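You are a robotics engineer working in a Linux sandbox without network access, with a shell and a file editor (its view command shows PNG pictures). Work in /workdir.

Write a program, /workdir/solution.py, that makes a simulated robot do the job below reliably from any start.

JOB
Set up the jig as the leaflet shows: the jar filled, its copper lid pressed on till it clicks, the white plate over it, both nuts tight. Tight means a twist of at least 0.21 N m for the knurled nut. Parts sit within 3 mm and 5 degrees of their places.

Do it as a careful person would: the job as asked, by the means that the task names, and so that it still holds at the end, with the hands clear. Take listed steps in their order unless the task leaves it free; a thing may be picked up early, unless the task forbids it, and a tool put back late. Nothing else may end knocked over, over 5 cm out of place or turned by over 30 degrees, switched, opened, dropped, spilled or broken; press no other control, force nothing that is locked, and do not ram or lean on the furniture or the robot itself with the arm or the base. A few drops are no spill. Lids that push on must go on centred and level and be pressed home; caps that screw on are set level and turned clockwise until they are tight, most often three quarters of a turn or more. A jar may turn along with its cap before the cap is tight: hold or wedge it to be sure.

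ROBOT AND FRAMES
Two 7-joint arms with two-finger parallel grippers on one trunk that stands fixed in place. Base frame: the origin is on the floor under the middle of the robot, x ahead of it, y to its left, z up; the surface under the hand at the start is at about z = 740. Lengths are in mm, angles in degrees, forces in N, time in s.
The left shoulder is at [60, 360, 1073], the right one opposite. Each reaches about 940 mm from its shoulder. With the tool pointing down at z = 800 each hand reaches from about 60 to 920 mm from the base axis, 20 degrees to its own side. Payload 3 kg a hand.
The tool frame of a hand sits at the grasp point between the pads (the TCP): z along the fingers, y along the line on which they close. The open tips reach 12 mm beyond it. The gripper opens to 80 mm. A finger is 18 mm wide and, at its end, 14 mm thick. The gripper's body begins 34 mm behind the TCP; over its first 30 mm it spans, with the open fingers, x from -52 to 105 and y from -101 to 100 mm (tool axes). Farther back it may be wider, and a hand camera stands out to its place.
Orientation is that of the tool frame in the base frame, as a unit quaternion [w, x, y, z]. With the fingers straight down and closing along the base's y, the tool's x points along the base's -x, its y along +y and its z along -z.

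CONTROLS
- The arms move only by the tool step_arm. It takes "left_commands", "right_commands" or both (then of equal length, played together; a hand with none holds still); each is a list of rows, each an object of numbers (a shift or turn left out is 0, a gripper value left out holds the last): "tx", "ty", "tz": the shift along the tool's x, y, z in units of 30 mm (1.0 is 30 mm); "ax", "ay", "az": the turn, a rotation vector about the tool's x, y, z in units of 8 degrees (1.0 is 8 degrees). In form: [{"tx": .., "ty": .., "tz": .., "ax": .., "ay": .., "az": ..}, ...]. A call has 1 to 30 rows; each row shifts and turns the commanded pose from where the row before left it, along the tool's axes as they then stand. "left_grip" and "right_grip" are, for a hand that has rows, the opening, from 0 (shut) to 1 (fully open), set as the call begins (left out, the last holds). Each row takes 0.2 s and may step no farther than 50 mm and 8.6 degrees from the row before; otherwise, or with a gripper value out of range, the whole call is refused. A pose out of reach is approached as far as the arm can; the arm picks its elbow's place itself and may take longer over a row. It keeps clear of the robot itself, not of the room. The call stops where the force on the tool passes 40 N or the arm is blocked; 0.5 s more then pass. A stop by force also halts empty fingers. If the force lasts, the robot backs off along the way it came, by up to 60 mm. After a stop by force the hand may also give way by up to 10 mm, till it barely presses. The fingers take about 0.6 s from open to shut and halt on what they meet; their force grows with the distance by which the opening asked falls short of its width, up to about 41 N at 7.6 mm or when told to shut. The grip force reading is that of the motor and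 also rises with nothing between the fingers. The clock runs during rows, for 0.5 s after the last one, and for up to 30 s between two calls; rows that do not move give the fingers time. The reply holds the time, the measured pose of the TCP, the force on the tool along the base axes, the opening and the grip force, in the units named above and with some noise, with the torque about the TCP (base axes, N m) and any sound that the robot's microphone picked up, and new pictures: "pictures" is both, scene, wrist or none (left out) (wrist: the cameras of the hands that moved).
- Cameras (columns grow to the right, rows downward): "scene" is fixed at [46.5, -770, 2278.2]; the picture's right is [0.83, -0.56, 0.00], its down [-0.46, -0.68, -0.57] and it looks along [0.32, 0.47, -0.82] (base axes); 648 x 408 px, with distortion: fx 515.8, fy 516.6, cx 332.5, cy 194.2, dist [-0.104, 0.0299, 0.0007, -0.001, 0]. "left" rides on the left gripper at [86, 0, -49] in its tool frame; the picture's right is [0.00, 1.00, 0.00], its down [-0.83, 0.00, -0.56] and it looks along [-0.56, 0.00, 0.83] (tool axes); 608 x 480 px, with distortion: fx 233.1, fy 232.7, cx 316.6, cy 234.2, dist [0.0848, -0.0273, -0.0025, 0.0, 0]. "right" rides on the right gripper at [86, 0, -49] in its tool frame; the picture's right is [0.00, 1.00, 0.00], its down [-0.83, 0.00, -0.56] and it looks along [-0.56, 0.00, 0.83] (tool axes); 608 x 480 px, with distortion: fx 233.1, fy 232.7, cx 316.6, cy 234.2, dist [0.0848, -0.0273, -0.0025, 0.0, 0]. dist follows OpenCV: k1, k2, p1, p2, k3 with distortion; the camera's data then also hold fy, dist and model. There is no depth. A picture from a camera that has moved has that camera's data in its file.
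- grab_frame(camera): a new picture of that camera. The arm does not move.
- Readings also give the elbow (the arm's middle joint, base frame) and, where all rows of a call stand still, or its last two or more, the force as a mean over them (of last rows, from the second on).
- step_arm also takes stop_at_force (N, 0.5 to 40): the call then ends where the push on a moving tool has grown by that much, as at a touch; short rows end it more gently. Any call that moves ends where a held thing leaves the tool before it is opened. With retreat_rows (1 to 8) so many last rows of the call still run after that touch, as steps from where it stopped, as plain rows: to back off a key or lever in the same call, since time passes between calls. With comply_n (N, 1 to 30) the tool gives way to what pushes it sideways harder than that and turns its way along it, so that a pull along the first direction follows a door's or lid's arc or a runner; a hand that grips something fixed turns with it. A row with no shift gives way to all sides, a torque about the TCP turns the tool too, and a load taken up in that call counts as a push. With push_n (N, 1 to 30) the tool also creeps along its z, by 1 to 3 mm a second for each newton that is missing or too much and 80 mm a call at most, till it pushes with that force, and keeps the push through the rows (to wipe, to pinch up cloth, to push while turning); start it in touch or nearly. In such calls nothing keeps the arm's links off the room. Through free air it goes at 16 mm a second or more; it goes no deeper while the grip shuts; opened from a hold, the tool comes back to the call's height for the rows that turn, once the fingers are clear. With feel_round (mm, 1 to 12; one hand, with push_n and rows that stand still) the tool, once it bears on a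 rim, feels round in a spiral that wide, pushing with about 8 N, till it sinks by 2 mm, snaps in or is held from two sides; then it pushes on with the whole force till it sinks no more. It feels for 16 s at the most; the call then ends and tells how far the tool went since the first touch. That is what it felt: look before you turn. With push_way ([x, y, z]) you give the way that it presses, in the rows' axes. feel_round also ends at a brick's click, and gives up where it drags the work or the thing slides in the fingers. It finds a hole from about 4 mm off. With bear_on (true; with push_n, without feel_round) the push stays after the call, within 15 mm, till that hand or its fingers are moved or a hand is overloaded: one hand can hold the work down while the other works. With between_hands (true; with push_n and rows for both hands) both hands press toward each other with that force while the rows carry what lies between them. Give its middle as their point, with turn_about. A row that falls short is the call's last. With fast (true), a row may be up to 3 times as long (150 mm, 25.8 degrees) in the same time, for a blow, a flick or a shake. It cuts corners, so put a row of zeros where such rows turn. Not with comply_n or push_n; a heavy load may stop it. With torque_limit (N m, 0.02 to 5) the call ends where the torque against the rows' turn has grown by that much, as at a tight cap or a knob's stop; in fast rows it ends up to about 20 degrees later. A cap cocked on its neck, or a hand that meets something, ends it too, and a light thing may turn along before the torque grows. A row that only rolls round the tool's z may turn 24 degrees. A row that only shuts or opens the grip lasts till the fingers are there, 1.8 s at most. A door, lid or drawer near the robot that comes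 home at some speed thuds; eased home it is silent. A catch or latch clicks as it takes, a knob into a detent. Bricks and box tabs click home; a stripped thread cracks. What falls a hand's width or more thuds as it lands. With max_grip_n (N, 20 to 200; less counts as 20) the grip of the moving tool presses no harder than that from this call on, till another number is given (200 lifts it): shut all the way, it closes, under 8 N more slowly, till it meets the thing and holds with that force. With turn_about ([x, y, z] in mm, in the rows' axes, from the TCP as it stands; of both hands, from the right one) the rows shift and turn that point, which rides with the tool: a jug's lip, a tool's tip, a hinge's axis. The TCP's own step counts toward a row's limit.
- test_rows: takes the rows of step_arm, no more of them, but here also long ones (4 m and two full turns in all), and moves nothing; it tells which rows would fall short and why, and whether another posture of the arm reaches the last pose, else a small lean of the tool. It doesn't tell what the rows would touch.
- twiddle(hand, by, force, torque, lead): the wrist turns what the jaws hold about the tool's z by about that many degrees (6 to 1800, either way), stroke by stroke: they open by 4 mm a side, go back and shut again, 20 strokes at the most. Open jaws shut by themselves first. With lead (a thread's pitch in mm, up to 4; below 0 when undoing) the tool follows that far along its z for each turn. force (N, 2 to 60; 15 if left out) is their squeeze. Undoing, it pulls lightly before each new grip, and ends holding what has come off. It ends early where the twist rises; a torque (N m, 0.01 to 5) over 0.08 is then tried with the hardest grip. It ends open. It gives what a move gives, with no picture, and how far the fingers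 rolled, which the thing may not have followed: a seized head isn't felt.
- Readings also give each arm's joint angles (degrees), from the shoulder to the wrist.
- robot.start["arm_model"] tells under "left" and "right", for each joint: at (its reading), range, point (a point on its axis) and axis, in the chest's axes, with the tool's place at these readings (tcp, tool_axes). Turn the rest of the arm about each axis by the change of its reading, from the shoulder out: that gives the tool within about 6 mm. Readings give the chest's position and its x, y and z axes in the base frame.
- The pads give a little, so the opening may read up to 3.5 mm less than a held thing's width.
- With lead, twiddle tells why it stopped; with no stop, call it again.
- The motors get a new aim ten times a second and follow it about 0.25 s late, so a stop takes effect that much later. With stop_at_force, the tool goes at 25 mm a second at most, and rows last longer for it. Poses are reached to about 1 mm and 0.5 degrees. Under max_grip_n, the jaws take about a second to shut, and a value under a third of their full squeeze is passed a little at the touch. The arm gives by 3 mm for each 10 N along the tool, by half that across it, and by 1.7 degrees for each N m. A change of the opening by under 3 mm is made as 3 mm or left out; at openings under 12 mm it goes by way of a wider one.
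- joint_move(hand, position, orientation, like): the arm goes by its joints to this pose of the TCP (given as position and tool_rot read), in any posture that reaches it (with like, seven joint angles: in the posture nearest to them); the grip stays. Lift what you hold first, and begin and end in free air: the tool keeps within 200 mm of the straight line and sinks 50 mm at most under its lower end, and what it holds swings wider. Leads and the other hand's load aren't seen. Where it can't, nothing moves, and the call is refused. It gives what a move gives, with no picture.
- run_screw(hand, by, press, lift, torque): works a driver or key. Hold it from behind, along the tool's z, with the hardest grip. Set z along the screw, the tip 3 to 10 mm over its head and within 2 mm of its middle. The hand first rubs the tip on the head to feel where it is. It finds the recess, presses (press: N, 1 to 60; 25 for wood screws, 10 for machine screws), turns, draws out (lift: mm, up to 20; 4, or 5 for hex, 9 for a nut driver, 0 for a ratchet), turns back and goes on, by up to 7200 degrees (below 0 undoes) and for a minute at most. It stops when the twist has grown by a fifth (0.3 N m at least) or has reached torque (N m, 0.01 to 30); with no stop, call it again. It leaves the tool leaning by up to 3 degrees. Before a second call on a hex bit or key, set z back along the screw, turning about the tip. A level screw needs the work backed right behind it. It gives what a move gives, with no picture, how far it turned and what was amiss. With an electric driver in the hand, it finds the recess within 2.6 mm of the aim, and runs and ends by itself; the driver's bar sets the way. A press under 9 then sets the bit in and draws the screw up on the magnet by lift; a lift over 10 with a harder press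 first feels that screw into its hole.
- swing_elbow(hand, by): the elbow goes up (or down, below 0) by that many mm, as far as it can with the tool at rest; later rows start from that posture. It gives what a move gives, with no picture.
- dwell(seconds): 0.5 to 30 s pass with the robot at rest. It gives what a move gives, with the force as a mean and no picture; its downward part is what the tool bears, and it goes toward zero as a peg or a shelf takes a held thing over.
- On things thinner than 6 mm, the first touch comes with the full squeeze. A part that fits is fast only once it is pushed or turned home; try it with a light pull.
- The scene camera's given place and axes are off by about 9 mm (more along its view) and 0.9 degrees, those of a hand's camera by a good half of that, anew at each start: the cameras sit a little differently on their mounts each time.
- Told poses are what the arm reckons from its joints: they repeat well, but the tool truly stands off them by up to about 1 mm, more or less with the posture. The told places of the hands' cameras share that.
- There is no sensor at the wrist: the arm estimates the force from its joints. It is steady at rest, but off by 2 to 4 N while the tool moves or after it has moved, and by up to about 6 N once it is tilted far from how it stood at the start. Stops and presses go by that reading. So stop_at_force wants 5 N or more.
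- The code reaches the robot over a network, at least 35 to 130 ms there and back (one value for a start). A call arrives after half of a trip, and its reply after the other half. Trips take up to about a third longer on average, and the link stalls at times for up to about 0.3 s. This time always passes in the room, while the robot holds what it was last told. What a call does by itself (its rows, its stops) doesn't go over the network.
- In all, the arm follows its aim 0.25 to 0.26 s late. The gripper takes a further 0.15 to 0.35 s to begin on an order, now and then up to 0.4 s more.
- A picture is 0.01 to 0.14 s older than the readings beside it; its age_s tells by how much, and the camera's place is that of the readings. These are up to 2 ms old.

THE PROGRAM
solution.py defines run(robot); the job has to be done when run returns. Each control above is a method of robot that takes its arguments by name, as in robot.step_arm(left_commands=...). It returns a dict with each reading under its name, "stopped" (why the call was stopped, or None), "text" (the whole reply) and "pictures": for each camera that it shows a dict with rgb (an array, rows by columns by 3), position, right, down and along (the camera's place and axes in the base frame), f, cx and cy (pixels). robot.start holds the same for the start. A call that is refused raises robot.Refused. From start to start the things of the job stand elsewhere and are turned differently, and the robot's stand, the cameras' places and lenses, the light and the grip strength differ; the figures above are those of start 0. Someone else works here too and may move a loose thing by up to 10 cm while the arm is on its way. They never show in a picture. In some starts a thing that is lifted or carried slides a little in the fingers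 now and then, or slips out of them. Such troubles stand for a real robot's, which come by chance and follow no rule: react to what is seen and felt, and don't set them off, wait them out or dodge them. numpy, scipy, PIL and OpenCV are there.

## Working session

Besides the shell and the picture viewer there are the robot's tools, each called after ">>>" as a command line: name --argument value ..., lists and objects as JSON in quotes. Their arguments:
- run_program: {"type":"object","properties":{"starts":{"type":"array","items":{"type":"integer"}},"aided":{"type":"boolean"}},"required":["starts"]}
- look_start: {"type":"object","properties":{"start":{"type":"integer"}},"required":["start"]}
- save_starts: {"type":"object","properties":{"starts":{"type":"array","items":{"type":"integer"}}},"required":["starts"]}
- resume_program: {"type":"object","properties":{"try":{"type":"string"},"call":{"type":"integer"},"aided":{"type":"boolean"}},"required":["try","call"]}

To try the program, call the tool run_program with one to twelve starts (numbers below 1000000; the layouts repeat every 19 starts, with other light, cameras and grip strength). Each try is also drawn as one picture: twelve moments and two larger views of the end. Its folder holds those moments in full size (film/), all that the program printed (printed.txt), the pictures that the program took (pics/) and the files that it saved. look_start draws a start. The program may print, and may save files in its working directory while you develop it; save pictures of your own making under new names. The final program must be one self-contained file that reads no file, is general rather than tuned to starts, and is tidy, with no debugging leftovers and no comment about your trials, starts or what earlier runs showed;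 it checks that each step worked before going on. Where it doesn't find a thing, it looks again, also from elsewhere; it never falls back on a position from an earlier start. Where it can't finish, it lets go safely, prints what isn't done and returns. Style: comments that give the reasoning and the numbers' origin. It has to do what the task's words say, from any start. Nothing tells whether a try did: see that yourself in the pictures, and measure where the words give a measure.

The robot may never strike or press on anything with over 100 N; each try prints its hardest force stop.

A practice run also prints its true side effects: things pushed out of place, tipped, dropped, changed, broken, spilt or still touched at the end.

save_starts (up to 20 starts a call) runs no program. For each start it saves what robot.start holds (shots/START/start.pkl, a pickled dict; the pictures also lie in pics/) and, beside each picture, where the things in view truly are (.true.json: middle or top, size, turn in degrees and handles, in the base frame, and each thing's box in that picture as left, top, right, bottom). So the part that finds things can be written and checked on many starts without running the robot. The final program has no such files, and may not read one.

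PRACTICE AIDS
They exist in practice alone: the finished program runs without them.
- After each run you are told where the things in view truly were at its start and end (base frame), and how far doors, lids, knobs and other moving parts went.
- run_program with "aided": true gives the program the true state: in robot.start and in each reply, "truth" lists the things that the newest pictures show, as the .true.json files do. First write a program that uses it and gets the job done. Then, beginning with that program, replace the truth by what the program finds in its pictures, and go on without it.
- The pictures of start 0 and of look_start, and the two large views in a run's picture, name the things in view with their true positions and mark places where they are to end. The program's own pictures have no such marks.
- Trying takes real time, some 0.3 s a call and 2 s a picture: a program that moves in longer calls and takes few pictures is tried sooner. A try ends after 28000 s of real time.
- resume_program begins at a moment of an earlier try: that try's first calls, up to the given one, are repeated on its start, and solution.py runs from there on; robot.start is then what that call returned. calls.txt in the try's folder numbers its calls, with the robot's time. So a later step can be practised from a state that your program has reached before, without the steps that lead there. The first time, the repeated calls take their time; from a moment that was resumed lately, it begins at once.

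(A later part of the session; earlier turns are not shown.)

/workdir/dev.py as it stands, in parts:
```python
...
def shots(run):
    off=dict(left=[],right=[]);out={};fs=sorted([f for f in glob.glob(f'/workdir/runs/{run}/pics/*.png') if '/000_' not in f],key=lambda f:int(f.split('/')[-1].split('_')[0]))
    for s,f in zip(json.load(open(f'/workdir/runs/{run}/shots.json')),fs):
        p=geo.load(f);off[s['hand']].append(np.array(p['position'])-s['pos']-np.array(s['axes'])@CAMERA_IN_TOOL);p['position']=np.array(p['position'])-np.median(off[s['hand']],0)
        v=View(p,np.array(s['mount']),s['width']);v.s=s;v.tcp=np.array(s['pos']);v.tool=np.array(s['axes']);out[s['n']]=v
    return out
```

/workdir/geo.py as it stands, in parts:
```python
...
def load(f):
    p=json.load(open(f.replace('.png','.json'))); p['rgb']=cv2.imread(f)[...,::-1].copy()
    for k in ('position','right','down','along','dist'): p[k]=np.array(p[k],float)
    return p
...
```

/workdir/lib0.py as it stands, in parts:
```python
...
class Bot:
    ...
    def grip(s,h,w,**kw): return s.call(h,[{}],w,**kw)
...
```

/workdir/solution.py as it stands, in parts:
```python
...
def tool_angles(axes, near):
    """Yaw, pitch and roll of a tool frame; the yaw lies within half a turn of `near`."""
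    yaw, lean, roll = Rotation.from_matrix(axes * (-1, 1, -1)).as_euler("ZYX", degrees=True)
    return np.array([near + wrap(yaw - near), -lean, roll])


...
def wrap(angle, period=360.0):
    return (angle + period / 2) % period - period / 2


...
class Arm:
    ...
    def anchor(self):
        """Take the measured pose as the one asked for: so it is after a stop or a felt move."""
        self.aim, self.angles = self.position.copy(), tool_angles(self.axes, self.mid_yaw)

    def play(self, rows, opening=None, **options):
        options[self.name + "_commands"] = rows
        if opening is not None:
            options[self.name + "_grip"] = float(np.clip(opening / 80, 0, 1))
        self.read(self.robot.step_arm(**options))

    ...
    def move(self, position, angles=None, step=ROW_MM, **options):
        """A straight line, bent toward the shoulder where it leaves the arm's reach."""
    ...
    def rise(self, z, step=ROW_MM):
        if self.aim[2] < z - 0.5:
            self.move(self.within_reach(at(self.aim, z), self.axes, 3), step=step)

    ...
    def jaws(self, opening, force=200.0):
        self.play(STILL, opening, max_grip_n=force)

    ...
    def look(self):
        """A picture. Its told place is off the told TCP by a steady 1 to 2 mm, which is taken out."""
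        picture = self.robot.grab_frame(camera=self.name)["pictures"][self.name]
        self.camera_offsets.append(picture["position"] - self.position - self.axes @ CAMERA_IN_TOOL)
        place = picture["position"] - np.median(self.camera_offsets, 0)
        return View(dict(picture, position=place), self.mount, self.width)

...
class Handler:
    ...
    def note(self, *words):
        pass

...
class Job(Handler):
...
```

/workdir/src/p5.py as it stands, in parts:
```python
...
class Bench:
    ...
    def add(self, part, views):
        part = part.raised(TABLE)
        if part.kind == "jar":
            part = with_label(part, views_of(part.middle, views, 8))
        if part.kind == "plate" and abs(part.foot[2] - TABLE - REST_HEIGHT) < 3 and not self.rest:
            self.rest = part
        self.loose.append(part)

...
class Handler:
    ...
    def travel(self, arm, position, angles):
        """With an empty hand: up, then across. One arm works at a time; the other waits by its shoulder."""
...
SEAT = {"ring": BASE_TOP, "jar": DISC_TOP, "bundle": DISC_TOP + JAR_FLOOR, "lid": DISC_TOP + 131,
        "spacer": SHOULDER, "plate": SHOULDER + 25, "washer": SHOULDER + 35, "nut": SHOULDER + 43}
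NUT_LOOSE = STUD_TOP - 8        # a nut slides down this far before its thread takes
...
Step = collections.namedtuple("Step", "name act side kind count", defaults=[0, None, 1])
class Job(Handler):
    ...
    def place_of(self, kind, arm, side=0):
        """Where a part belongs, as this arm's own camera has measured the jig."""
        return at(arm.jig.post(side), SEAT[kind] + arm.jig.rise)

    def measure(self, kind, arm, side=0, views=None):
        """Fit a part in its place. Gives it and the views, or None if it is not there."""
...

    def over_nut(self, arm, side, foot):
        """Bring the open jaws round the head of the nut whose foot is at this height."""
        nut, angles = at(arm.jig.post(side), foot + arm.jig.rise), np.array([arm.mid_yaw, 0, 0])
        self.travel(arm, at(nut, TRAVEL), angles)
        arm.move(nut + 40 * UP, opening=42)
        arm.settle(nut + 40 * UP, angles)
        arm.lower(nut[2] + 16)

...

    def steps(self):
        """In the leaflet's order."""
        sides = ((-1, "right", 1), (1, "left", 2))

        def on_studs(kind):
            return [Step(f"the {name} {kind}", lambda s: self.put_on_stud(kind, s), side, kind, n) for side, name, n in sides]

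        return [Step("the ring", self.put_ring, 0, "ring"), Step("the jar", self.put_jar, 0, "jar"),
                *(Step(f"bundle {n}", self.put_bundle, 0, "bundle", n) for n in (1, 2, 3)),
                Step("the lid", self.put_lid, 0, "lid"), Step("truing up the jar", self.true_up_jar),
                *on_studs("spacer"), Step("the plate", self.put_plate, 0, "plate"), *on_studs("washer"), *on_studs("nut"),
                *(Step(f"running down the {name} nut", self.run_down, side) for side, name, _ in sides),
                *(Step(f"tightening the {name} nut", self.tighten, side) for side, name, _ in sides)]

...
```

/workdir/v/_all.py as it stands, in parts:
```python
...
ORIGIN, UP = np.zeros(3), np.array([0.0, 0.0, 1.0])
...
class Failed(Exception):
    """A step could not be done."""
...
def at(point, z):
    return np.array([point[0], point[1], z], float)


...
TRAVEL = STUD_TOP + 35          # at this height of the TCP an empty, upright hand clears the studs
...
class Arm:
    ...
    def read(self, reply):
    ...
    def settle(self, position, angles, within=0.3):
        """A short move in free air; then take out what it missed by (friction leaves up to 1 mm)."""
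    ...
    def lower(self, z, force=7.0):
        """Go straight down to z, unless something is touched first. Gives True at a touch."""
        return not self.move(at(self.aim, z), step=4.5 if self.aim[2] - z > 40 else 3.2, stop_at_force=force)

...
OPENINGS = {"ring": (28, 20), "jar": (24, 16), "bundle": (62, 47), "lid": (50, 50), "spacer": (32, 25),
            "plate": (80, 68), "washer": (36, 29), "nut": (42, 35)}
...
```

```bash
cd /workdir && cat > exp/nut2.py <<'EOF'

def _run(self):
    import builtins
    self.robot.kind='nut'
    arm=self.left
    start=arm.angles.copy(); pos=arm.aim.copy()
    def nut():
        arm.look()
        return [t for t in self.robot.rep['truth'] if 'nut' in t['name'] and t['centre'][1]>50]
    self.note(nut())
    for az,n in ((0.15,27),(0.5,10),(2,3)):
      for name,opening in (('open',42),('shut',0)):
        out=[]
        for limit in (0.06,0.1,0.15,0.2,0.25,0.3,0.35,0.4,0.5,0.6):
            if opening and limit>0.25: break
            if not opening and limit<0.2: continue
            arm.move(pos,start+(6,0,0),opening=42); arm.move(pos,start)
            arm.jaws(opening)
            arm.play([{"az":az}]*n,torque_limit=limit)
            out.append(f"{limit}:{'S' if arm.stopped else '-'}{start[0]-tool_angles(arm.axes,start[0])[0]:.0f}")
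            arm.jaws(42); arm.anchor()
        self.note(az,name,*out,[t['yaw'] for t in nut()])
    arm.rise(1000); arm.look()
Job.run=_run
EOF
cat src/p*.py src/z_dev.py exp/nut2.py > solution.py
```

```text
(no output)
```

>>> resume_program --try "026_start2" --call 493 --aided true

```text
start 2: the program ran to its end; ended at 1799 s after 189 calls; force stops 0; side effects: none; picture: runs/028_start2/film.png
truly, at the start (base frame, mm): nest ring middle [828.0, -162.0, 749.0], turned -99.0 degrees; sample jar middle [797.0, 249.0, 811.0], turned -75.0 degrees; white hold-down plate middle [577.0, -127.0, 759.0], turned -87.0 degrees; sample bundle middle [621.0, 377.0, 795.0], turned -92.0 degrees; sample bundle middle [641.0, 447.0, 795.0], turned -86.0 degrees; sample bundle middle [718.0, 457.0, 795.0], turned -27.0 degrees; black spacer middle [650.0, -78.0, 752.0], turned -102.0 degrees; thick washer middle [655.0, -257.0, 744.0], turned -108.0 degrees; black spacer middle [712.0, -127.0, 752.0], turned -58.0 degrees; thick washer middle [811.0, -306.0, 744.0], turned -86.0 degrees; copper sample lid middle [606.0, 211.0, 747.0], turned -94.0 degrees; knurled nut middle [735.0, -326.0, 748.0], turned -84.0 degrees; knurled nut middle [857.0, -311.0, 748.0], turned -80.0 degrees; plate rest middle [577.0, -127.0, 747.0], turned -87.0 degrees
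truly, at the end (base frame, mm): nest ring middle [739.0, 50.0, 761.0], turned -102.0 degrees; sample jar middle [740.0, 51.0, 827.0], turned -91.0 degrees; white hold-down plate middle [740.0, 50.0, 907.0], turned -90.0 degrees; sample bundle middle [766.0, 64.0, 815.0], turned -126.0 degrees; sample bundle middle [721.0, 68.0, 815.0], turned -90.0 degrees; sample bundle middle [737.0, 26.0, 815.0], turned -35.0 degrees; black spacer middle [740.0, 145.0, 890.0], turned -124.0 degrees; thick washer middle [740.0, -45.0, 916.0], turned -108.0 degrees; thick washer middle [740.0, 146.0, 916.0], turned -87.0 degrees; copper sample lid middle [740.0, 51.0, 894.0], turned -107.0 degrees; knurled nut middle [740.0, -45.0, 929.0], turned -114.0 degrees; knurled nut middle [740.0, 145.0, 929.0], turned -107.0 degrees; leaflet middle [1048.0, 140.0, 873.0], turned -94.0 degrees; plate rest middle [577.0, -127.0, 747.0], turned -87.0 degrees
```

```bash
cd /workdir && grep -v "stopped in" runs/028_start2/log.txt | cut -c1-600
```

```text
1 [{'name': 'knurled nut', 'centre': [740.0, 145.0, 929.0], 'size': [30.0, 30.0, 17.0], 'yaw': -101.0, 'tilt': 0, 'foot_top_z': [920.0, 937.0]}]
27 0.15 open 0.06:S8 0.1:S6 0.15:-32 0.2:-33 0.25:-33 [-101.0]
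63 0.15 shut 0.2:S-0 0.25:-32 0.3:S29 0.35:-32 0.4:-32 0.5:-32 0.6:-32 [-106.0]
89 0.5 open 0.06:S4 0.1:-40 0.15:-40 0.2:-41 0.25:-40 [-106.0]
125 0.5 shut 0.2:S1 0.25:S2 0.3:S35 0.35:-40 0.4:-40 0.5:-40 0.6:-40 [-108.0]
151 2 open 0.06:-49 0.1:-48 0.15:-48 0.2:-49 0.25:-48 [-108.0]
187 2 shut 0.2:S5 0.25:S6 0.3:S7 0.35:-48 0.4:S8 0.5:-48 0.6:-48 [-107.0]
```

```bash
cd /workdir && grep -rh "finger_force" runs/00*/printed.txt runs/01*/printed.txt 2>/dev/null | awk '{print $2}' | sort -n | uniq -c | sort -k2 -n | tail -15; cat > exp/grip.py <<'EOF'

def run(robot):
    out=[]
    for kw in ({},dict(max_grip_n=20),dict(max_grip_n=200)):
        robot.step_arm(left_commands=[{}],right_commands=[{}],left_grip=.5,right_grip=.5,**kw)
        r=robot.step_arm(left_commands=[{}]*8,right_commands=[{}]*8,left_grip=0,right_grip=0,**kw)
        out+=[r['left_finger_force'],r['right_finger_force'],r['left_gripper_width']]
    print(out)
EOF
cp exp/grip.py solution.py; python - <<'EOF'
import pickle,glob
d=pickle.load(open(sorted(glob.glob('/workdir/shots/*/start.pkl'))[0],'rb'))
print(d.keys()); print(d['text'][:1500])
EOF
```

```text
      1 0.0
      1 0.1
dict_keys(['stopped', 'text', 'time_s', 'left_position', 'left_tool_rot', 'left_ft_force', 'left_wrist_torque', 'left_gripper_width', 'left_finger_force', 'left_joint angles', 'left_elbow', 'right_position', 'right_tool_rot', 'right_ft_force', 'right_wrist_torque', 'right_gripper_width', 'right_finger_force', 'right_joint angles', 'right_elbow', 'chest position', 'chest axes', 'pictures', 'arm_model'])
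time_s: 0.0
left_position: [665.7, 167.7, 1136.6]
left_tool_rot: [0.0, 0.0, 1.0, 0.0]
left_ft_force: [0.0, 0.0, 0.0]
left_wrist_torque: [0.0, 0.0, 0.0]
left_gripper_width: 80.0
left_finger_force: 0.0
left_joint angles: [13.6, 13.8, 4.6, 90.8, -1.1, 75.5, 18.3]
left_elbow: [208.9, 317.0, 1360.1]
right_position: [583.7, -275.3, 1173.8]
right_tool_rot: [0.0, 0.001, 1.0, 0.0]
right_ft_force: [0.0, 0.0, 0.0]
right_wrist_torque: [0.0, 0.0, 0.0]
right_gripper_width: 80.0
right_finger_force: 0.1
right_joint angles: [5.5, -5.8, 3.5, 110.2, 0.4, 75.7, 9.0]
right_elbow: [108.9, -350.0, 1396.2]
chest position: [-0.3, -0.0, 1073.2]
chest axes: [[1.0, 0.0, 0.0], [0.0, 1.0, 0.0], [0.0, 0.0, 1.0]]
```

>>> run_program --starts '[0,2,3,4,5,6]'

```text
start 0: the program ran to its end; ended at 14 s after 6 calls; force stops 0; side effects: none; picture: runs/029_start0/film.png
truly, at the start (base frame, mm): nest ring middle [847.0, -197.0, 749.0], turned -87.0 degrees; sample jar middle [804.0, 288.0, 811.0], turned -93.0 degrees; white hold-down plate middle [623.0, -185.0, 759.0], turned -87.0 degrees; sample bundle middle [593.0, 373.0, 795.0], turned -76.0 degrees; sample bundle middle [672.0, 378.0, 795.0], turned -93.0 degrees; sample bundle middle [798.0, 405.0, 795.0], turned -75.0 degrees; black spacer middle [795.0, -95.0, 752.0], turned -103.0 degrees; thick washer middle [739.0, -190.0, 744.0], turned -121.0 degrees; black spacer middle [755.0, -94.0, 752.0], turned -112.0 degrees; thick washer middle [719.0, -311.0, 744.0], turned -70.0 degrees; copper sample lid middle [598.0, 219.0, 747.0], turned -93.0 degrees; knurled nut middle [771.0, -340.0, 748.0], turned -84.0 degrees; knurled nut middle [823.0, -324.0, 748.0], turned -81.0 degrees; plate rest middle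 [623.0, -185.0, 747.0], turned -87.0 degrees
truly, at the end (base frame, mm): nest ring middle [847.0, -197.0, 749.0], turned -87.0 degrees; sample jar middle [804.0, 288.0, 811.0], turned -93.0 degrees; white hold-down plate middle [623.0, -185.0, 759.0], turned -87.0 degrees; sample bundle middle [593.0, 373.0, 795.0], turned -76.0 degrees; sample bundle middle [672.0, 378.0, 795.0], turned -93.0 degrees; sample bundle middle [798.0, 405.0, 795.0], turned -75.0 degrees; black spacer middle [795.0, -95.0, 752.0], turned -103.0 degrees; thick washer middle [739.0, -190.0, 744.0], turned -121.0 degrees; black spacer middle [755.0, -94.0, 752.0], turned -112.0 degrees; thick washer middle [719.0, -311.0, 744.0], turned -70.0 degrees; copper sample lid middle [598.0, 219.0, 747.0], turned -93.0 degrees; knurled nut middle [771.0, -340.0, 748.0], turned -84.0 degrees; knurled nut middle [823.0, -324.0, 748.0], turned -81.0 degrees; plate rest middle [623.0, -185.0, 747.0], turned -87.0 degrees
[31.9, 31.9, 0.0, 23.4, 23.6, 0.0, 31.6, 32.0, 0.0]

start 2: the program ran to its end; ended at 13 s after 6 calls; force stops 0; side effects: none; picture: runs/029_start2/film.png
truly, at the start (base frame, mm): nest ring middle [828.0, -162.0, 749.0], turned -99.0 degrees; sample jar middle [797.0, 249.0, 811.0], turned -75.0 degrees; white hold-down plate middle [577.0, -127.0, 759.0], turned -87.0 degrees; sample bundle middle [621.0, 377.0, 795.0], turned -92.0 degrees; sample bundle middle [641.0, 447.0, 795.0], turned -86.0 degrees; sample bundle middle [718.0, 457.0, 795.0], turned -27.0 degrees; black spacer middle [650.0, -78.0, 752.0], turned -102.0 degrees; thick washer middle [655.0, -257.0, 744.0], turned -108.0 degrees; black spacer middle [712.0, -127.0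, 752.0], turned -58.0 degrees; thick washer middle [811.0, -306.0, 744.0], turned -86.0 degrees; copper sample lid middle [606.0, 211.0, 747.0], turned -94.0 degrees; knurled nut middle [735.0, -326.0, 748.0], turned -84.0 degrees; knurled nut middle [857.0, -311.0, 748.0], turned -80.0 degrees; plate rest middle [577.0, -127.0, 747.0], turned -87.0 degrees
truly, at the end (base frame, mm): nest ring middle [828.0, -162.0, 749.0], turned -99.0 degrees; sample jar middle [797.0, 249.0, 811.0], turned -75.0 degrees; white hold-down plate middle [577.0, -127.0, 759.0], turned -87.0 degrees; sample bundle middle [621.0, 377.0, 795.0], turned -92.0 degrees; sample bundle middle [641.0, 447.0, 795.0], turned -86.0 degrees; sample bundle middle [718.0, 457.0, 795.0], turned -27.0 degrees; black spacer middle [650.0, -78.0, 752.0], turned -102.0 degrees; thick washer middle [655.0, -257.0, 744.0], turned -108.0 degrees; black spacer middle [712.0, -127.0, 752.0], turned -58.0 degrees; thick washer middle [811.0, -306.0, 744.0], turned -86.0 degrees; copper sample lid middle [606.0, 211.0, 747.0], turned -94.0 degrees; knurled nut middle [735.0, -326.0, 748.0], turned -84.0 degrees; knurled nut middle [857.0, -311.0, 748.0], turned -80.0 degrees; plate rest middle [577.0, -127.0, 747.0], turned -87.0 degrees
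[20.2, 19.5, 0.0, 19.3, 19.3, 0.0, 19.2, 19.6, 0.0]

start 3: the program ran to its end; ended at 13 s after 6 calls; force stops 0; side effects: none; picture: runs/029_start3/film.png
truly, at the start (base frame, mm): nest ring middle [834.0, -143.0, 749.0], turned -84.0 degrees; sample jar middle [791.0, 254.0, 811.0], turned -91.0 degrees; white hold-down plate middle [618.0, -278.0, 759.0], turned -84.0 degrees; sample bundle middle [631.0, 451.0, 795.0], turned -116.0 degrees; sample bundle middle [716.0, 381.0, 795.0], turned -76.0 degrees; sample bundle middle [811.0, 361.0, 795.0], turned -78.0 degrees; black spacer middle [617.0, -85.0, 752.0], turned -61.0 degrees; thick washer middle [729.0, -200.0, 744.0], turned -94.0 degrees; black spacer middle [569.0, -84.0, 752.0], turned -72.0 degrees; thick washer middle [732.0, -369.0, 744.0], turned -75.0 degrees; copper sample lid middle [608.0, 241.0, 747.0], turned -106.0 degrees; knurled nut middle [770.0, -252.0, 748.0], turned -73.0 degrees; knurled nut middle [786.0, -341.0, 748.0], turned -123.0 degrees; plate rest middle [618.0, -278.0, 747.0], turned -84.0 degrees
truly, at the end (base frame, mm): nest ring middle [834.0, -143.0, 749.0], turned -84.0 degrees; sample jar middle [791.0, 254.0, 811.0], turned -91.0 degrees; white hold-down plate middle [618.0, -278.0, 759.0], turned -84.0 degrees; sample bundle middle [631.0, 451.0, 795.0], turned -116.0 degrees; sample bundle middle [716.0, 381.0, 795.0], turned -76.0 degrees; sample bundle middle [811.0, 361.0, 795.0], turned -78.0 degrees; black spacer middle [617.0, -85.0, 752.0], turned -61.0 degrees; thick washer middle [729.0, -200.0, 744.0], turned -94.0 degrees; black spacer middle [569.0, -84.0, 752.0], turned -72.0 degrees; thick washer middle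 [732.0, -369.0, 744.0], turned -75.0 degrees; copper sample lid middle [608.0, 241.0, 747.0], turned -106.0 degrees; knurled nut middle [770.0, -252.0, 748.0], turned -73.0 degrees; knurled nut middle [786.0, -341.0, 748.0], turned -123.0 degrees; plate rest middle [618.0, -278.0, 747.0], turned -84.0 degrees
[23.9, 24.3, 0.0, 9.6, 9.8, 0.0, 23.9, 24.4, 0.0]

start 4: the program ran to its end; ended at 12 s after 6 calls; force stops 0; side effects: none; picture: runs/029_start4/film.png
truly, at the start (base frame, mm): nest ring middle [829.0, -141.0, 749.0], turned -109.0 degrees; sample jar middle [814.0, 287.0, 811.0], turned -78.0 degrees; white hold-down plate middle [603.0, -188.0, 759.0], turned -87.0 degrees; sample bundle middle [631.0, 460.0, 795.0], turned -101.0 degrees; sample bundle middle [708.0, 466.0, 795.0], turned -87.0 degrees; sample bundle middle [817.0, 430.0, 795.0], turned -25.0 degrees; black spacer middle [651.0, -25.0, 752.0], turned -70.0 degrees; thick washer middle [736.0, -267.0, 744.0], turned -80.0 degrees; black spacer middle [669.0, -159.0, 752.0], turned -89.0 degrees; thick washer middle [687.0, -259.0, 744.0], turned -93.0 degrees; copper sample lid middle [647.0, 327.0, 747.0], turned -61.0 degrees; knurled nut middle [881.0, -288.0, 748.0], turned -99.0 degrees; knurled nut middle [804.0, -273.0, 748.0], turned -59.0 degrees; plate rest middle [603.0, -188.0, 747.0], turned -87.0 degrees
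truly, at the end (base frame, mm): nest ring middle [829.0, -141.0, 749.0], turned -109.0 degrees; sample jar middle [814.0, 287.0, 811.0], turned -78.0 degrees; white hold-down plate middle [603.0, -188.0, 759.0], turned -87.0 degrees; sample bundle middle [631.0, 460.0, 795.0], turned -101.0 degrees; sample bundle middle [708.0, 466.0, 795.0], turned -87.0 degrees; sample bundle middle [817.0, 430.0, 795.0], turned -25.0 degrees; black spacer middle [651.0, -25.0, 752.0], turned -70.0 degrees; thick washer middle [736.0, -267.0, 744.0], turned -80.0 degrees; black spacer middle [669.0, -159.0, 752.0], turned -89.0 degrees; thick washer middle [687.0, -259.0, 744.0], turned -93.0 degrees; copper sample lid middle [647.0, 327.0, 747.0], turned -61.0 degrees; knurled nut middle [881.0, -288.0, 748.0], turned -99.0 degrees; knurled nut middle [804.0, -273.0, 748.0], turned -59.0 degrees; plate rest middle [603.0, -188.0, 747.0], turned -87.0 degrees
[17.0, 17.1, 0.0, 17.4, 17.1, 0.0, 17.3, 18.0, 0.0]

start 5: the program ran to its end; ended at 13 s after 6 calls; force stops 0; side effects: none; picture: runs/029_start5/film.png
truly, at the start (base frame, mm): nest ring middle [809.0, -205.0, 749.0], turned -88.0 degrees; sample jar middle [794.0, 259.0, 811.0], turned -68.0 degrees; white hold-down plate middle [615.0, -253.0, 759.0], turned -89.0 degrees; sample bundle middle [594.0, 379.0, 795.0], turned -130.0 degrees; sample bundle middle [679.0, 434.0, 795.0], turned -70.0 degrees; sample bundle middle [840.0, 394.0, 795.0], turned -59.0 degrees; black spacer middle [614.0, -95.0, 752.0], turned -91.0 degrees; thick washer middle [703.0, -244.0, 744.0], turned -75.0 degrees; black spacer middle [683.0, -158.0, 752.0], turned -78.0 degrees; thick washer middle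 [696.0, -334.0, 744.0], turned -95.0 degrees; copper sample lid middle [621.0, 214.0, 747.0], turned -75.0 degrees; knurled nut middle [749.0, -349.0, 748.0], turned -104.0 degrees; knurled nut middle [933.0, -261.0, 748.0], turned -113.0 degrees; plate rest middle [615.0, -253.0, 747.0], turned -89.0 degrees
truly, at the end (base frame, mm): nest ring middle [809.0, -205.0, 749.0], turned -88.0 degrees; sample jar middle [794.0, 259.0, 811.0], turned -68.0 degrees; white hold-down plate middle [615.0, -253.0, 759.0], turned -89.0 degrees; sample bundle middle [594.0, 379.0, 795.0], turned -130.0 degrees; sample bundle middle [679.0, 434.0, 795.0], turned -70.0 degrees; sample bundle middle [840.0, 394.0, 795.0], turned -59.0 degrees; black spacer middle [614.0, -95.0, 752.0], turned -91.0 degrees; thick washer middle [703.0, -244.0, 744.0], turned -75.0 degrees; black spacer middle [683.0, -158.0, 752.0], turned -78.0 degrees; thick washer middle [696.0, -334.0, 744.0], turned -95.0 degrees; copper sample lid middle [621.0, 214.0, 747.0], turned -75.0 degrees; knurled nut middle [749.0, -349.0, 748.0], turned -104.0 degrees; knurled nut middle [933.0, -261.0, 748.0], turned -113.0 degrees; plate rest middle [615.0, -253.0, 747.0], turned -89.0 degrees
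[20.3, 20.3, 0.0, 0.1, 15.4, 0.0, 20.3, 20.7, 0.0]

start 6: the program ran to its end; ended at 13 s after 6 calls; force stops 0; side effects: none; picture: runs/029_start6/film.png
truly, at the start (base frame, mm): nest ring middle [797.0, -173.0, 749.0], turned -82.0 degrees; sample jar middle [806.0, 258.0, 811.0], turned -53.0 degrees; white hold-down plate middle [600.0, -182.0, 759.0], turned -93.0 degrees; sample bundle middle [607.0, 441.0, 795.0], turned -86.0 degrees; sample bundle middle [707.0, 401.0, 795.0], turned -92.0 degrees; sample bundle middle [884.0, 424.0, 795.0], turned -79.0 degrees; black spacer middle [677.0, -149.0, 752.0], turned -120.0 degrees; thick washer middle [665.0, -283.0, 744.0], turned -79.0 degrees; black spacer middle [695.0, -228.0, 752.0], turned -91.0 degrees; thick washer middle [779.0, -363.0, 744.0], turned -85.0 degrees; copper sample lid middle [648.0, 303.0, 747.0], turned -92.0 degrees; knurled nut middle [756.0, -311.0, 748.0], turned -84.0 degrees; knurled nut middle [847.0, -347.0, 748.0], turned -79.0 degrees; plate rest middle [600.0, -182.0, 747.0], turned -93.0 degrees
truly, at the end (base frame, mm): nest ring middle [797.0, -173.0, 749.0], turned -82.0 degrees; sample jar middle [806.0, 258.0, 811.0], turned -53.0 degrees; white hold-down plate middle [600.0, -182.0, 759.0], turned -93.0 degrees; sample bundle middle [607.0, 441.0, 795.0], turned -86.0 degrees; sample bundle middle [707.0, 401.0, 795.0], turned -92.0 degrees; sample bundle middle [884.0, 424.0, 795.0], turned -79.0 degrees; black spacer middle [677.0, -149.0, 752.0], turned -120.0 degrees; thick washer middle [665.0, -283.0, 744.0], turned -79.0 degrees; black spacer middle [695.0, -228.0, 752.0], turned -91.0 degrees; thick washer middle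 [779.0, -363.0, 744.0], turned -85.0 degrees; copper sample lid middle [648.0, 303.0, 747.0], turned -92.0 degrees; knurled nut middle [756.0, -311.0, 748.0], turned -84.0 degrees; knurled nut middle [847.0, -347.0, 748.0], turned -79.0 degrees; plate rest middle [600.0, -182.0, 747.0], turned -93.0 degrees
[28.6, 28.7, 0.0, 23.6, 21.1, 0.0, 28.5, 28.8, 0.0]
```

```bash
cd /workdir && sed -n 449,454p runs/023_start0/calls.txt; cat > exp/nut3.py <<'EOF'

def _run(self):
    import builtins
    self.robot.kind='nut'
    arm=self.right
    def nut():
        arm.look()
        return [t['yaw'] for t in self.robot.rep['truth'] if 'nut' in t['name'] and t['centre'][1]<50]
    pos=np.array([740.2,-45.3,936.]); start=np.array([120.,0,0])
    arm.move(pos,start,opening=44)
    self.note(nut())
    # find the seat
    for k in range(6):
        arm.move(pos,start,opening=44); arm.jaws(0)
        arm.play([{"az":.8}]*25,torque_limit=.16)
        st=arm.stopped; self.note('stroke',round(start[0]-tool_angles(arm.axes,start[0]-60)[0]),bool(st),nut(),self.robot.rep.get('right_finger_force'))
        arm.jaws(44); arm.anchor()
        if st: break
    start=arm.angles.copy()
    y=nut()[0]
    # back off 50 degrees, then go on in small steps
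    arm.jaws(0); arm.play([{"az":-.8}]*10); self.note('back',nut())
    T=[]
    for i in range(45):
        arm.play([{"az":0.125}]*3)
        t=arm.torque[2]
        T.append(f"{start[0]-tool_angles(arm.axes,start[0])[0]:.0f}/{wrap(y-nut()[0]):.0f}/{t:.2f}")
    self.note(*T)
    arm.jaws(44); self.note(wrap(y-nut()[0]))
Job.run=_run
EOF
cat src/p*.py src/z_dev.py exp/nut3.py > solution.py
```

```text
449 658.7 s step_arm
450 725.6 s twiddle
451 788.7 s twiddle
452 862.2 s twiddle
453 907.9 s twiddle
454 908.9 s step_arm
```

>>> resume_program --try "023_start0" --call 451 --aided true

```text
start 0: the program ran to its end; ended at 866 s after 103 calls; force stops 0; side effects: none; picture: runs/030_start0/film.png
truly, at the start (base frame, mm): nest ring middle [847.0, -197.0, 749.0], turned -87.0 degrees; sample jar middle [804.0, 288.0, 811.0], turned -93.0 degrees; white hold-down plate middle [623.0, -185.0, 759.0], turned -87.0 degrees; sample bundle middle [593.0, 373.0, 795.0], turned -76.0 degrees; sample bundle middle [672.0, 378.0, 795.0], turned -93.0 degrees; sample bundle middle [798.0, 405.0, 795.0], turned -75.0 degrees; black spacer middle [795.0, -95.0, 752.0], turned -103.0 degrees; thick washer middle [739.0, -190.0, 744.0], turned -121.0 degrees; black spacer middle [755.0, -94.0, 752.0], turned -112.0 degrees; thick washer middle [719.0, -311.0, 744.0], turned -70.0 degrees; copper sample lid middle [598.0, 219.0, 747.0], turned -93.0 degrees; knurled nut middle [771.0, -340.0, 748.0], turned -84.0 degrees; knurled nut middle [823.0, -324.0, 748.0], turned -81.0 degrees; plate rest middle [623.0, -185.0, 747.0], turned -87.0 degrees
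truly, at the end (base frame, mm): nest ring middle [740.0, 49.0, 761.0], turned -88.0 degrees; sample jar middle [740.0, 48.0, 827.0], turned -93.0 degrees; white hold-down plate middle [740.0, 51.0, 907.0], turned -90.0 degrees; sample bundle middle [719.0, 65.0, 815.0], turned -86.0 degrees; sample bundle middle [763.0, 63.0, 815.0], turned -120.0 degrees; sample bundle middle [741.0, 25.0, 815.0], turned 69.0 degrees; black spacer middle [740.0, -46.0, 890.0], turned -104.0 degrees; thick washer middle [740.0, -46.0, 916.0], turned -121.0 degrees; black spacer middle [740.0, 145.0, 890.0], turned -165.0 degrees; thick washer middle [740.0, 145.0, 916.0], turned -71.0 degrees; copper sample lid middle [740.0, 48.0, 894.0], turned -97.0 degrees; knurled nut middle [740.0, 145.0, 936.0], turned -83.0 degrees; knurled nut middle [740.0, -45.0, 929.0], turned 59.0 degrees; plate rest middle [623.0, -185.0, 747.0], turned -87.0 degrees; leaflet middle [1048.0, 33.0, 873.0], turned -93.0 degrees
```

```bash
cd /workdir && grep -v "stopped in" runs/030_start0/log.txt | cut -c1-900
```

```text
2 [144.0]
6 stroke 12 True [132.0] None
11 back [-164.0]
101 -61/-61/0.15 -58/-58/0.10 -55/-55/0.04 -52/-52/0.06 -49/-49/0.05 -46/-46/-0.09 -43/-43/-0.02 -40/-40/-0.08 -37/-37/-0.11 -34/-34/-0.09 -31/-31/0.02 -28/-28/0.03 -25/-25/0.15 -22/-22/0.17 -19/-19/0.15 -16/-16/0.05 -13/-13/0.06 -10/-10/0.12 -7/-6/0.19 -4/-4/0.18 -1/0/0.24 2/2/0.15 5/6/0.21 8/8/0.04 11/12/0.07 14/15/-0.12 17/17/-0.07 20/21/0.03 23/24/0.01 26/27/-0.06 29/30/0.00 32/33/0.04 35/36/0.07 38/39/0.12 41/42/0.09 44/45/0.06 47/48/0.03 50/51/-0.07 53/54/0.01 56/57/-0.05 59/60/0.07 62/63/0.08 65/67/-0.06 68/70/0.07 71/72/0.04
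103 73.0
```

```bash
cd /workdir && cat > exp/nut3.py <<'EOF'

def _run(self):
    import builtins
    self.robot.kind='nut'
    arm=self.right
    def nut():
        arm.look()
        return [t['yaw'] for t in self.robot.rep['truth'] if 'nut' in t['name'] and t['centre'][1]<50][0]
    pos=np.array([740.2,-45.3,936.]); start=np.array([120.,0,0])
    arm.move(pos,start,opening=44)
    for k in range(9):
        arm.move(pos,start,opening=44); arm.jaws(0); y=nut()
        arm.play([{"az":1}]*15)
        went=wrap(y-nut()); self.note('stroke',went,arm.width)
        arm.jaws(44); arm.anchor()
        if went<100: break
    start=np.array([60.,0,0]); arm.move(pos,start)
    y=nut()
    arm.jaws(0); arm.play([{"az":-.8}]*12); self.note('back',wrap(y-nut()))
    start=tool_angles(arm.axes,60)
    for shut in (0,1):
        arm.jaws(44); arm.anchor(); arm.move(pos,start+(5,0,0)); arm.move(pos,start); arm.jaws(0 if shut else 44)
        T=[]
        for i in range(36):
            arm.play([{"az":0.125}]*3)
            t=arm.torque[2]
            T.append(f"{wrap(y-nut()):.0f}/{t:.2f}" if shut else f"{t:.2f}")
        self.note(*T)
    arm.jaws(44); self.note(wrap(y-nut()))
Job.run=_run
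EOF
cat src/p*.py src/z_dev.py exp/nut3.py > solution.py
```

```text
(no output)
```

>>> resume_program --try "023_start0" --call 451 --aided true

```text
start 0: the program ran to its end; ended at 938 s after 142 calls; force stops 0; side effects: none; picture: runs/031_start0/film.png
truly, at the start (base frame, mm): nest ring middle [847.0, -197.0, 749.0], turned -87.0 degrees; sample jar middle [804.0, 288.0, 811.0], turned -93.0 degrees; white hold-down plate middle [623.0, -185.0, 759.0], turned -87.0 degrees; sample bundle middle [593.0, 373.0, 795.0], turned -76.0 degrees; sample bundle middle [672.0, 378.0, 795.0], turned -93.0 degrees; sample bundle middle [798.0, 405.0, 795.0], turned -75.0 degrees; black spacer middle [795.0, -95.0, 752.0], turned -103.0 degrees; thick washer middle [739.0, -190.0, 744.0], turned -121.0 degrees; black spacer middle [755.0, -94.0, 752.0], turned -112.0 degrees; thick washer middle [719.0, -311.0, 744.0], turned -70.0 degrees; copper sample lid middle [598.0, 219.0, 747.0], turned -93.0 degrees; knurled nut middle [771.0, -340.0, 748.0], turned -84.0 degrees; knurled nut middle [823.0, -324.0, 748.0], turned -81.0 degrees; plate rest middle [623.0, -185.0, 747.0], turned -87.0 degrees
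truly, at the end (base frame, mm): nest ring middle [740.0, 49.0, 761.0], turned -88.0 degrees; sample jar middle [740.0, 48.0, 827.0], turned -93.0 degrees; white hold-down plate middle [740.0, 51.0, 907.0], turned -90.0 degrees; sample bundle middle [719.0, 65.0, 815.0], turned -86.0 degrees; sample bundle middle [763.0, 63.0, 815.0], turned -120.0 degrees; sample bundle middle [741.0, 25.0, 815.0], turned 69.0 degrees; thick washer middle [740.0, -46.0, 916.0], turned -121.0 degrees; black spacer middle [740.0, 145.0, 890.0], turned -165.0 degrees; thick washer middle [740.0, 145.0, 916.0], turned -71.0 degrees; copper sample lid middle [740.0, 48.0, 894.0], turned -97.0 degrees; knurled nut middle [740.0, 145.0, 936.0], turned -83.0 degrees; knurled nut middle [740.0, -45.0, 929.0], turned -104.0 degrees; plate rest middle [623.0, -185.0, 747.0], turned -87.0 degrees; leaflet middle [1048.0, 33.0, 873.0], turned -93.0 degrees
```

```bash
cd /workdir && grep -v "stopped in" runs/031_start0/log.txt | cut -c1-900
```

```text
6 stroke 120.0 28.8
12 stroke 119.0 28.8
18 stroke 9.0 28.4
24 back -76.0
64 -0.04 -0.03 -0.10 -0.08 0.10 0.06 -0.01 -0.09 -0.05 0.01 0.00 0.04 0.01 0.07 0.08 -0.08 -0.05 0.01 -0.03 -0.06 0.02 0.00 0.02 -0.02 0.00 0.20 0.25 0.21 0.28 0.20 0.16 0.24 0.18 0.17 0.17 0.03
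140 -73/0.13 -70/0.06 -67/0.17 -64/0.07 -61/0.06 -58/0.10 -55/0.08 -52/0.10 -49/0.02 -46/0.07 -43/0.11 -40/0.20 -37/0.12 -34/0.22 -31/0.27 -28/0.24 -26/0.30 -23/0.35 -20/0.39 -17/0.41 -14/0.40 -12/0.55 -9/0.60 -7/0.41 -5/0.65 -3/0.57 -2/0.60 -1/0.30 -1/0.34 -1/0.34 -1/0.30 -1/0.07 -1/0.15 -1/0.00 -1/0.20 -1/0.37
142 -1.0
```

```bash
cd /workdir && cat > t24.py <<'EOF'
import json,glob,re
for d in sorted(glob.glob('runs/02[0-6]_start*')+glob.glob('runs/01[6-9]_start*')):
    try: S=json.load(open(d+'/shots.json'))
    except: continue
    out=[]
    for y in (-45,145):
        seq=[]
        for s in S:
            for t in s['truth']:
                if 'nut' in t[0] and abs(t[1][0]-740)<3 and abs(t[1][1]-y)<3 and 925<t[1][2]<938:
                    if not seq or seq[-1]!=(t[1][2],t[2]): seq.append((t[1][2],t[2]))
        if len(seq)>1 and seq[-1][0]<930:
            a=[q for q in seq if q[0]>935][-1]
            out.append((a,[int((a[1]-q[1])%360) for q in seq if q[0]<930]))
    if out: print(d,out)
EOF
python t24.py
```

```text
runs/020_start13 [((936.0, -71.0), [24]), ((936.0, -55.0), [27])]
runs/020_start9 [((936.0, -109.0), [25]), ((936.0, -109.0), [26])]
runs/022_start1 [((936.0, -54.0), [27]), ((936.0, -90.0), [29])]
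runs/022_start10 [((936.0, -75.0), [21]), ((936.0, -91.0), [30])]
runs/022_start12 [((936.0, -122.0), [28]), ((936.0, -110.0), [28])]
runs/022_start14 [((936.0, -114.0), [26]), ((936.0, -104.0), [24])]
runs/022_start5 [((936.0, -105.0), [22]), ((936.0, -125.0), [23])]
runs/022_start7 [((936.0, -75.0), [24]), ((936.0, -81.0), [25])]
runs/023_start0 [((936.0, -75.0), [28]), ((936.0, -83.0), [26])]
runs/023_start11 [((936.0, -98.0), [19]), ((936.0, -109.0), [26])]
runs/026_start2 [((936.0, -84.0), [31, 30]), ((936.0, -78.0), [23])]
runs/026_start4 [((936.0, -59.0), [30]), ((936.0, -163.0), [27])]
runs/026_start5 [((936.0, -104.0), [26]), ((936.0, -127.0), [24])]
```

```bash
cd /workdir && cat > exp/nut4.py <<'EOF'

def _run(self):
    import builtins
    self.robot.kind='nut'
    arm=self.right
    def nut():
        arm.look()
        return [t['yaw'] for t in self.robot.rep['truth'] if 'nut' in t['name'] and t['centre'][1]<50][0]
    pos=np.array([740.,-45.,936.]); start=np.array([60.,0,0])
    arm.move(pos,start,opening=44)
    y=-59-30; self.note('now',wrap(y-nut()))
    for k in range(2):
        arm.jaws(0); arm.play([{"az":-.8}]*12); self.note('back',wrap(y-nut()))
        if wrap(y-nut())<-50: break
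    start=tool_angles(arm.axes,60)
    for shut in (0,1):
        arm.jaws(44); arm.anchor(); arm.move(pos,start+(5,0,0)); arm.move(pos,start); arm.jaws(0 if shut else 44)
        T=[]
        for i in range(40):
            arm.play([{"az":0.125}]*3)
            t=arm.torque[2]; w=arm.width; f=self.robot.rep['right_finger_force']
            T.append(f"{wrap(y-nut()):.0f}/{t:.2f}/{w}" if shut else f"{t:.2f}")
        self.note(*T,f)
    arm.jaws(44); self.note(wrap(y-nut()))
Job.run=_run
EOF
cat src/p*.py src/z_dev.py exp/nut4.py > solution.py
```

```text
(no output)
```

>>> resume_program --try "026_start4" --call 464 --aided true

```text
start 4: the program ran to its end; ended at 1159 s after 140 calls; force stops 0; side effects: none; picture: runs/032_start4/film.png
truly, at the start (base frame, mm): nest ring middle [829.0, -141.0, 749.0], turned -109.0 degrees; sample jar middle [814.0, 287.0, 811.0], turned -78.0 degrees; white hold-down plate middle [603.0, -188.0, 759.0], turned -87.0 degrees; sample bundle middle [631.0, 460.0, 795.0], turned -101.0 degrees; sample bundle middle [708.0, 466.0, 795.0], turned -87.0 degrees; sample bundle middle [817.0, 430.0, 795.0], turned -25.0 degrees; black spacer middle [651.0, -25.0, 752.0], turned -70.0 degrees; thick washer middle [736.0, -267.0, 744.0], turned -80.0 degrees; black spacer middle [669.0, -159.0, 752.0], turned -89.0 degrees; thick washer middle [687.0, -259.0, 744.0], turned -93.0 degrees; copper sample lid middle [647.0, 327.0, 747.0], turned -61.0 degrees; knurled nut middle [881.0, -288.0, 748.0], turned -99.0 degrees; knurled nut middle [804.0, -273.0, 748.0], turned -59.0 degrees; plate rest middle [603.0, -188.0, 747.0], turned -87.0 degrees
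truly, at the end (base frame, mm): nest ring middle [740.0, 49.0, 761.0], turned -109.0 degrees; sample jar middle [739.0, 50.0, 827.0], turned -89.0 degrees; white hold-down plate middle [740.0, 50.0, 907.0], turned -90.0 degrees; sample bundle middle [740.0, 28.0, 815.0], turned -95.0 degrees; sample bundle middle [717.0, 68.0, 815.0], turned -85.0 degrees; sample bundle middle [762.0, 67.0, 815.0], turned -48.0 degrees; black spacer middle [740.0, 145.0, 890.0], turned -72.0 degrees; thick washer middle [740.0, 145.0, 916.0], turned -80.0 degrees; black spacer middle [740.0, -45.0, 890.0], turned -90.0 degrees; thick washer middle [740.0, -45.0, 916.0], turned -94.0 degrees; copper sample lid middle [739.0, 50.0, 894.0], turned -59.0 degrees; knurled nut middle [740.0, 145.0, 936.0], turned -163.0 degrees; knurled nut middle [740.0, -45.0, 929.0], turned -87.0 degrees; plate rest middle [603.0, -188.0, 747.0], turned -87.0 degrees; leaflet middle [1049.0, -65.0, 873.0], turned -84.0 degrees
```

```bash
cd /workdir && grep -v "stopped in" runs/032_start4/log.txt | cut -c1-900
```

```text
2 now -3.0
5 back -3.0
9 back -4.0
54 0.07 -0.03 0.08 0.09 0.09 0.11 0.07 0.08 0.14 0.15 0.07 -0.02 0.04 0.02 0.07 0.10 0.10 0.10 0.05 0.02 0.09 0.16 0.15 0.11 0.14 0.08 0.06 0.13 0.14 0.15 0.08 0.07 0.08 0.09 0.06 0.10 -0.01 0.12 0.20 0.12 0.1
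138 -4/0.27/29.2 -4/0.17/28.9 -4/0.15/28.9 -4/0.06/28.5 -4/0.40/28.5 -3/0.41/28.5 -3/0.31/28.9 -3/0.40/28.9 -3/0.29/29.2 -3/0.23/29.2 -3/0.15/29.2 -3/0.13/28.9 -3/0.05/28.9 -3/0.09/28.5 -3/0.32/28.5 -3/0.38/28.5 -3/0.32/28.9 -3/0.24/28.9 -3/0.19/29.2 -3/0.23/29.2 -3/0.23/29.2 -3/0.17/28.9 -3/0.22/28.9 -3/0.12/28.5 -3/0.33/28.5 -3/0.40/28.5 -2/0.46/28.9 -2/0.44/28.9 -2/0.45/29.2 -2/0.33/29.2 -2/0.20/29.2 -2/0.20/28.9 -2/0.03/28.9 -2/-0.03/28.5 -2/0.21/28.5 -2/0.46/28.5 -2/0.41/28.9 -2/0.33/28.9 -2/0.38/29.2 -2/0.18/29.2 21.8
140 -2.0
```

```bash
cd /workdir
python - <<'EOF'
import re
p='/workdir/src/p5.py'; s=open(p).read()
a=s.index("    def over_nut(self"); b=s.index("    def steps(self)")
s=s[:a]+'''    def stalls(self, arm, tcp):
        """Whether the nut withstands the hardest grip.

        The twist that the wrist reads ripples by 0.15 N m, too much to tell 0.21 by. But the head
        has twelve corners: if it stands still, the pads ride up them and part by 0.9 mm. That
        takes 0.28 N m of a weak grip (22 N) and 0.5 N m of a strong one (41 N).
        """
        arm.move(tcp, np.array([arm.mid_yaw, 0, 0]), opening=OPENINGS["nut"][0])
        arm.jaws(0)
        widths = []
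        for _ in range(16):     # 48 degrees clockwise, which takes in a whole climb
            arm.play([{"az": 0.375}])
            widths.append(arm.width)
            self.note("twist", arm.width, arm.torque[2])
        arm.jaws(OPENINGS["nut"][0])
        arm.anchor()
        return np.max(widths - np.minimum.accumulate(widths)) > 0.45

    def tighten(self, side):
        arm = self.left if side > 0 else self.right
        seated, angles = self.place_of("nut", arm, side) + 16 * UP, np.array([arm.mid_yaw, 0, 0])
        self.travel(arm, at(seated, TRAVEL), angles)
        arm.move(seated + 48 * UP, opening=OPENINGS["nut"][0])
        arm.settle(seated + 48 * UP, angles)
        arm.lower(seated[2] + NUT_LOOSE - SEAT["nut"])
        for call in range(8):       # it takes 6.1 turns of the M8 thread; a call makes about two and a half
            arm.read(self.robot.twiddle(hand=arm.name, by=1800, force=20, torque=0.35, lead=1.25))
            arm.anchor()
            self.note("twiddle", arm.position, arm.angles, arm.width, arm.stopped, [l for l in arm.text.split("\\n") if "roll" in l])
            tight = (call >= 2 or arm.stopped) and self.stalls(arm, seated)
            if tight:
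                break
        arm.rise(arm.aim[2] + 25, step=13)
        if not tight:
            raise Failed("the nut keeps turning")
        self.run_down_nuts.add(side)
        if not self.measure("nut", arm, side):
            raise Failed("the nut is stuck before it is down on its washer")

'''+s[b:]
s=s.replace('''                *(Step(f"running down the {name} nut", self.run_down, side) for side, name, _ in sides),
''','')
open(p,'w').write(s)
EOF
sed -n '/def steps/,/def dropped_in/p' src/p5.py; grep -n "plan\|SLIP\|stray\|PRINT\|survey" runs/026_start1/log.txt | cut -c1-260 | tail -22
```

```text
    def steps(self):
        """In the leaflet's order."""
        sides = ((-1, "right", 1), (1, "left", 2))

        def on_studs(kind):
            return [Step(f"the {name} {kind}", lambda s: self.put_on_stud(kind, s), side, kind, n) for side, name, n in sides]

        return [Step("the ring", self.put_ring, 0, "ring"), Step("the jar", self.put_jar, 0, "jar"),
                *(Step(f"bundle {n}", self.put_bundle, 0, "bundle", n) for n in (1, 2, 3)),
                Step("the lid", self.put_lid, 0, "lid"), Step("truing up the jar", self.true_up_jar),
                *on_studs("spacer"), Step("the plate", self.put_plate, 0, "plate"), *on_studs("washer"), *on_studs("nut"),
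                *(Step(f"tightening the {name} nut", self.tighten, side) for side, name, _ in sides)]

    def dropped_in(self, step, place):
2:38 plan ring at (810, -154) tilt 0 cost 0.6 right yaw 90 lean -0 [ 0.  61.4 17.8] [739.2  50.6 751.8] 90 [0. 0. 1.]
13:56 plan jar at (800, 235) tilt 0 cost 1.0 left yaw -60 lean -0 [  0.  -53.5 134. ] [739.2  50.4 754.9] -85 [0. 0. 1.]
28:93 plan bundle at (714, 376) tilt 0 cost 15.5 left yaw -120 lean -18 [  6.2   0.  111. ] [761.6  68.8 766.9] -144 [0. 0. 1.]
40:122 plan bundle at (921, 371) tilt 0 cost 21.7 left yaw -8 lean 25 [ -7.   0. 111.] [742.3  24.8 776.9] -74 [0. 0. 1.]
47:135 SLIP bundle 31.7 [909.4 283.3 753.2] stopped in row 5 (left hand): 
48:136 PRINT bundle 2: the bundle slipped from the fingers; looking again
49:160 stray bundle at (940, 294) z763.3 t86 spot 0.48 colour 1.07 share 0.43 | 0:0.57 89:1.36 86:1.37
51:160 survey [909.6 283.  808.2] ['bundle at (940, 294) z766 t86'] {}
53:160 plan bundle at (630, 399) tilt 0 cost 23.6 left yaw -68 lean 10 [ -5.2   0.  111. ] [743.8  25.  776.9] -71 [0. 0. 1.]
65:190 PRINT Stopped: the hand cannot get at the bundle at (940, 294). Not done: bundle 3, the lid, truing up the jar, the right spacer, the left spacer, the plate, the right washer, the left washer, the right nut, the left nut, running down the right nut, run
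```

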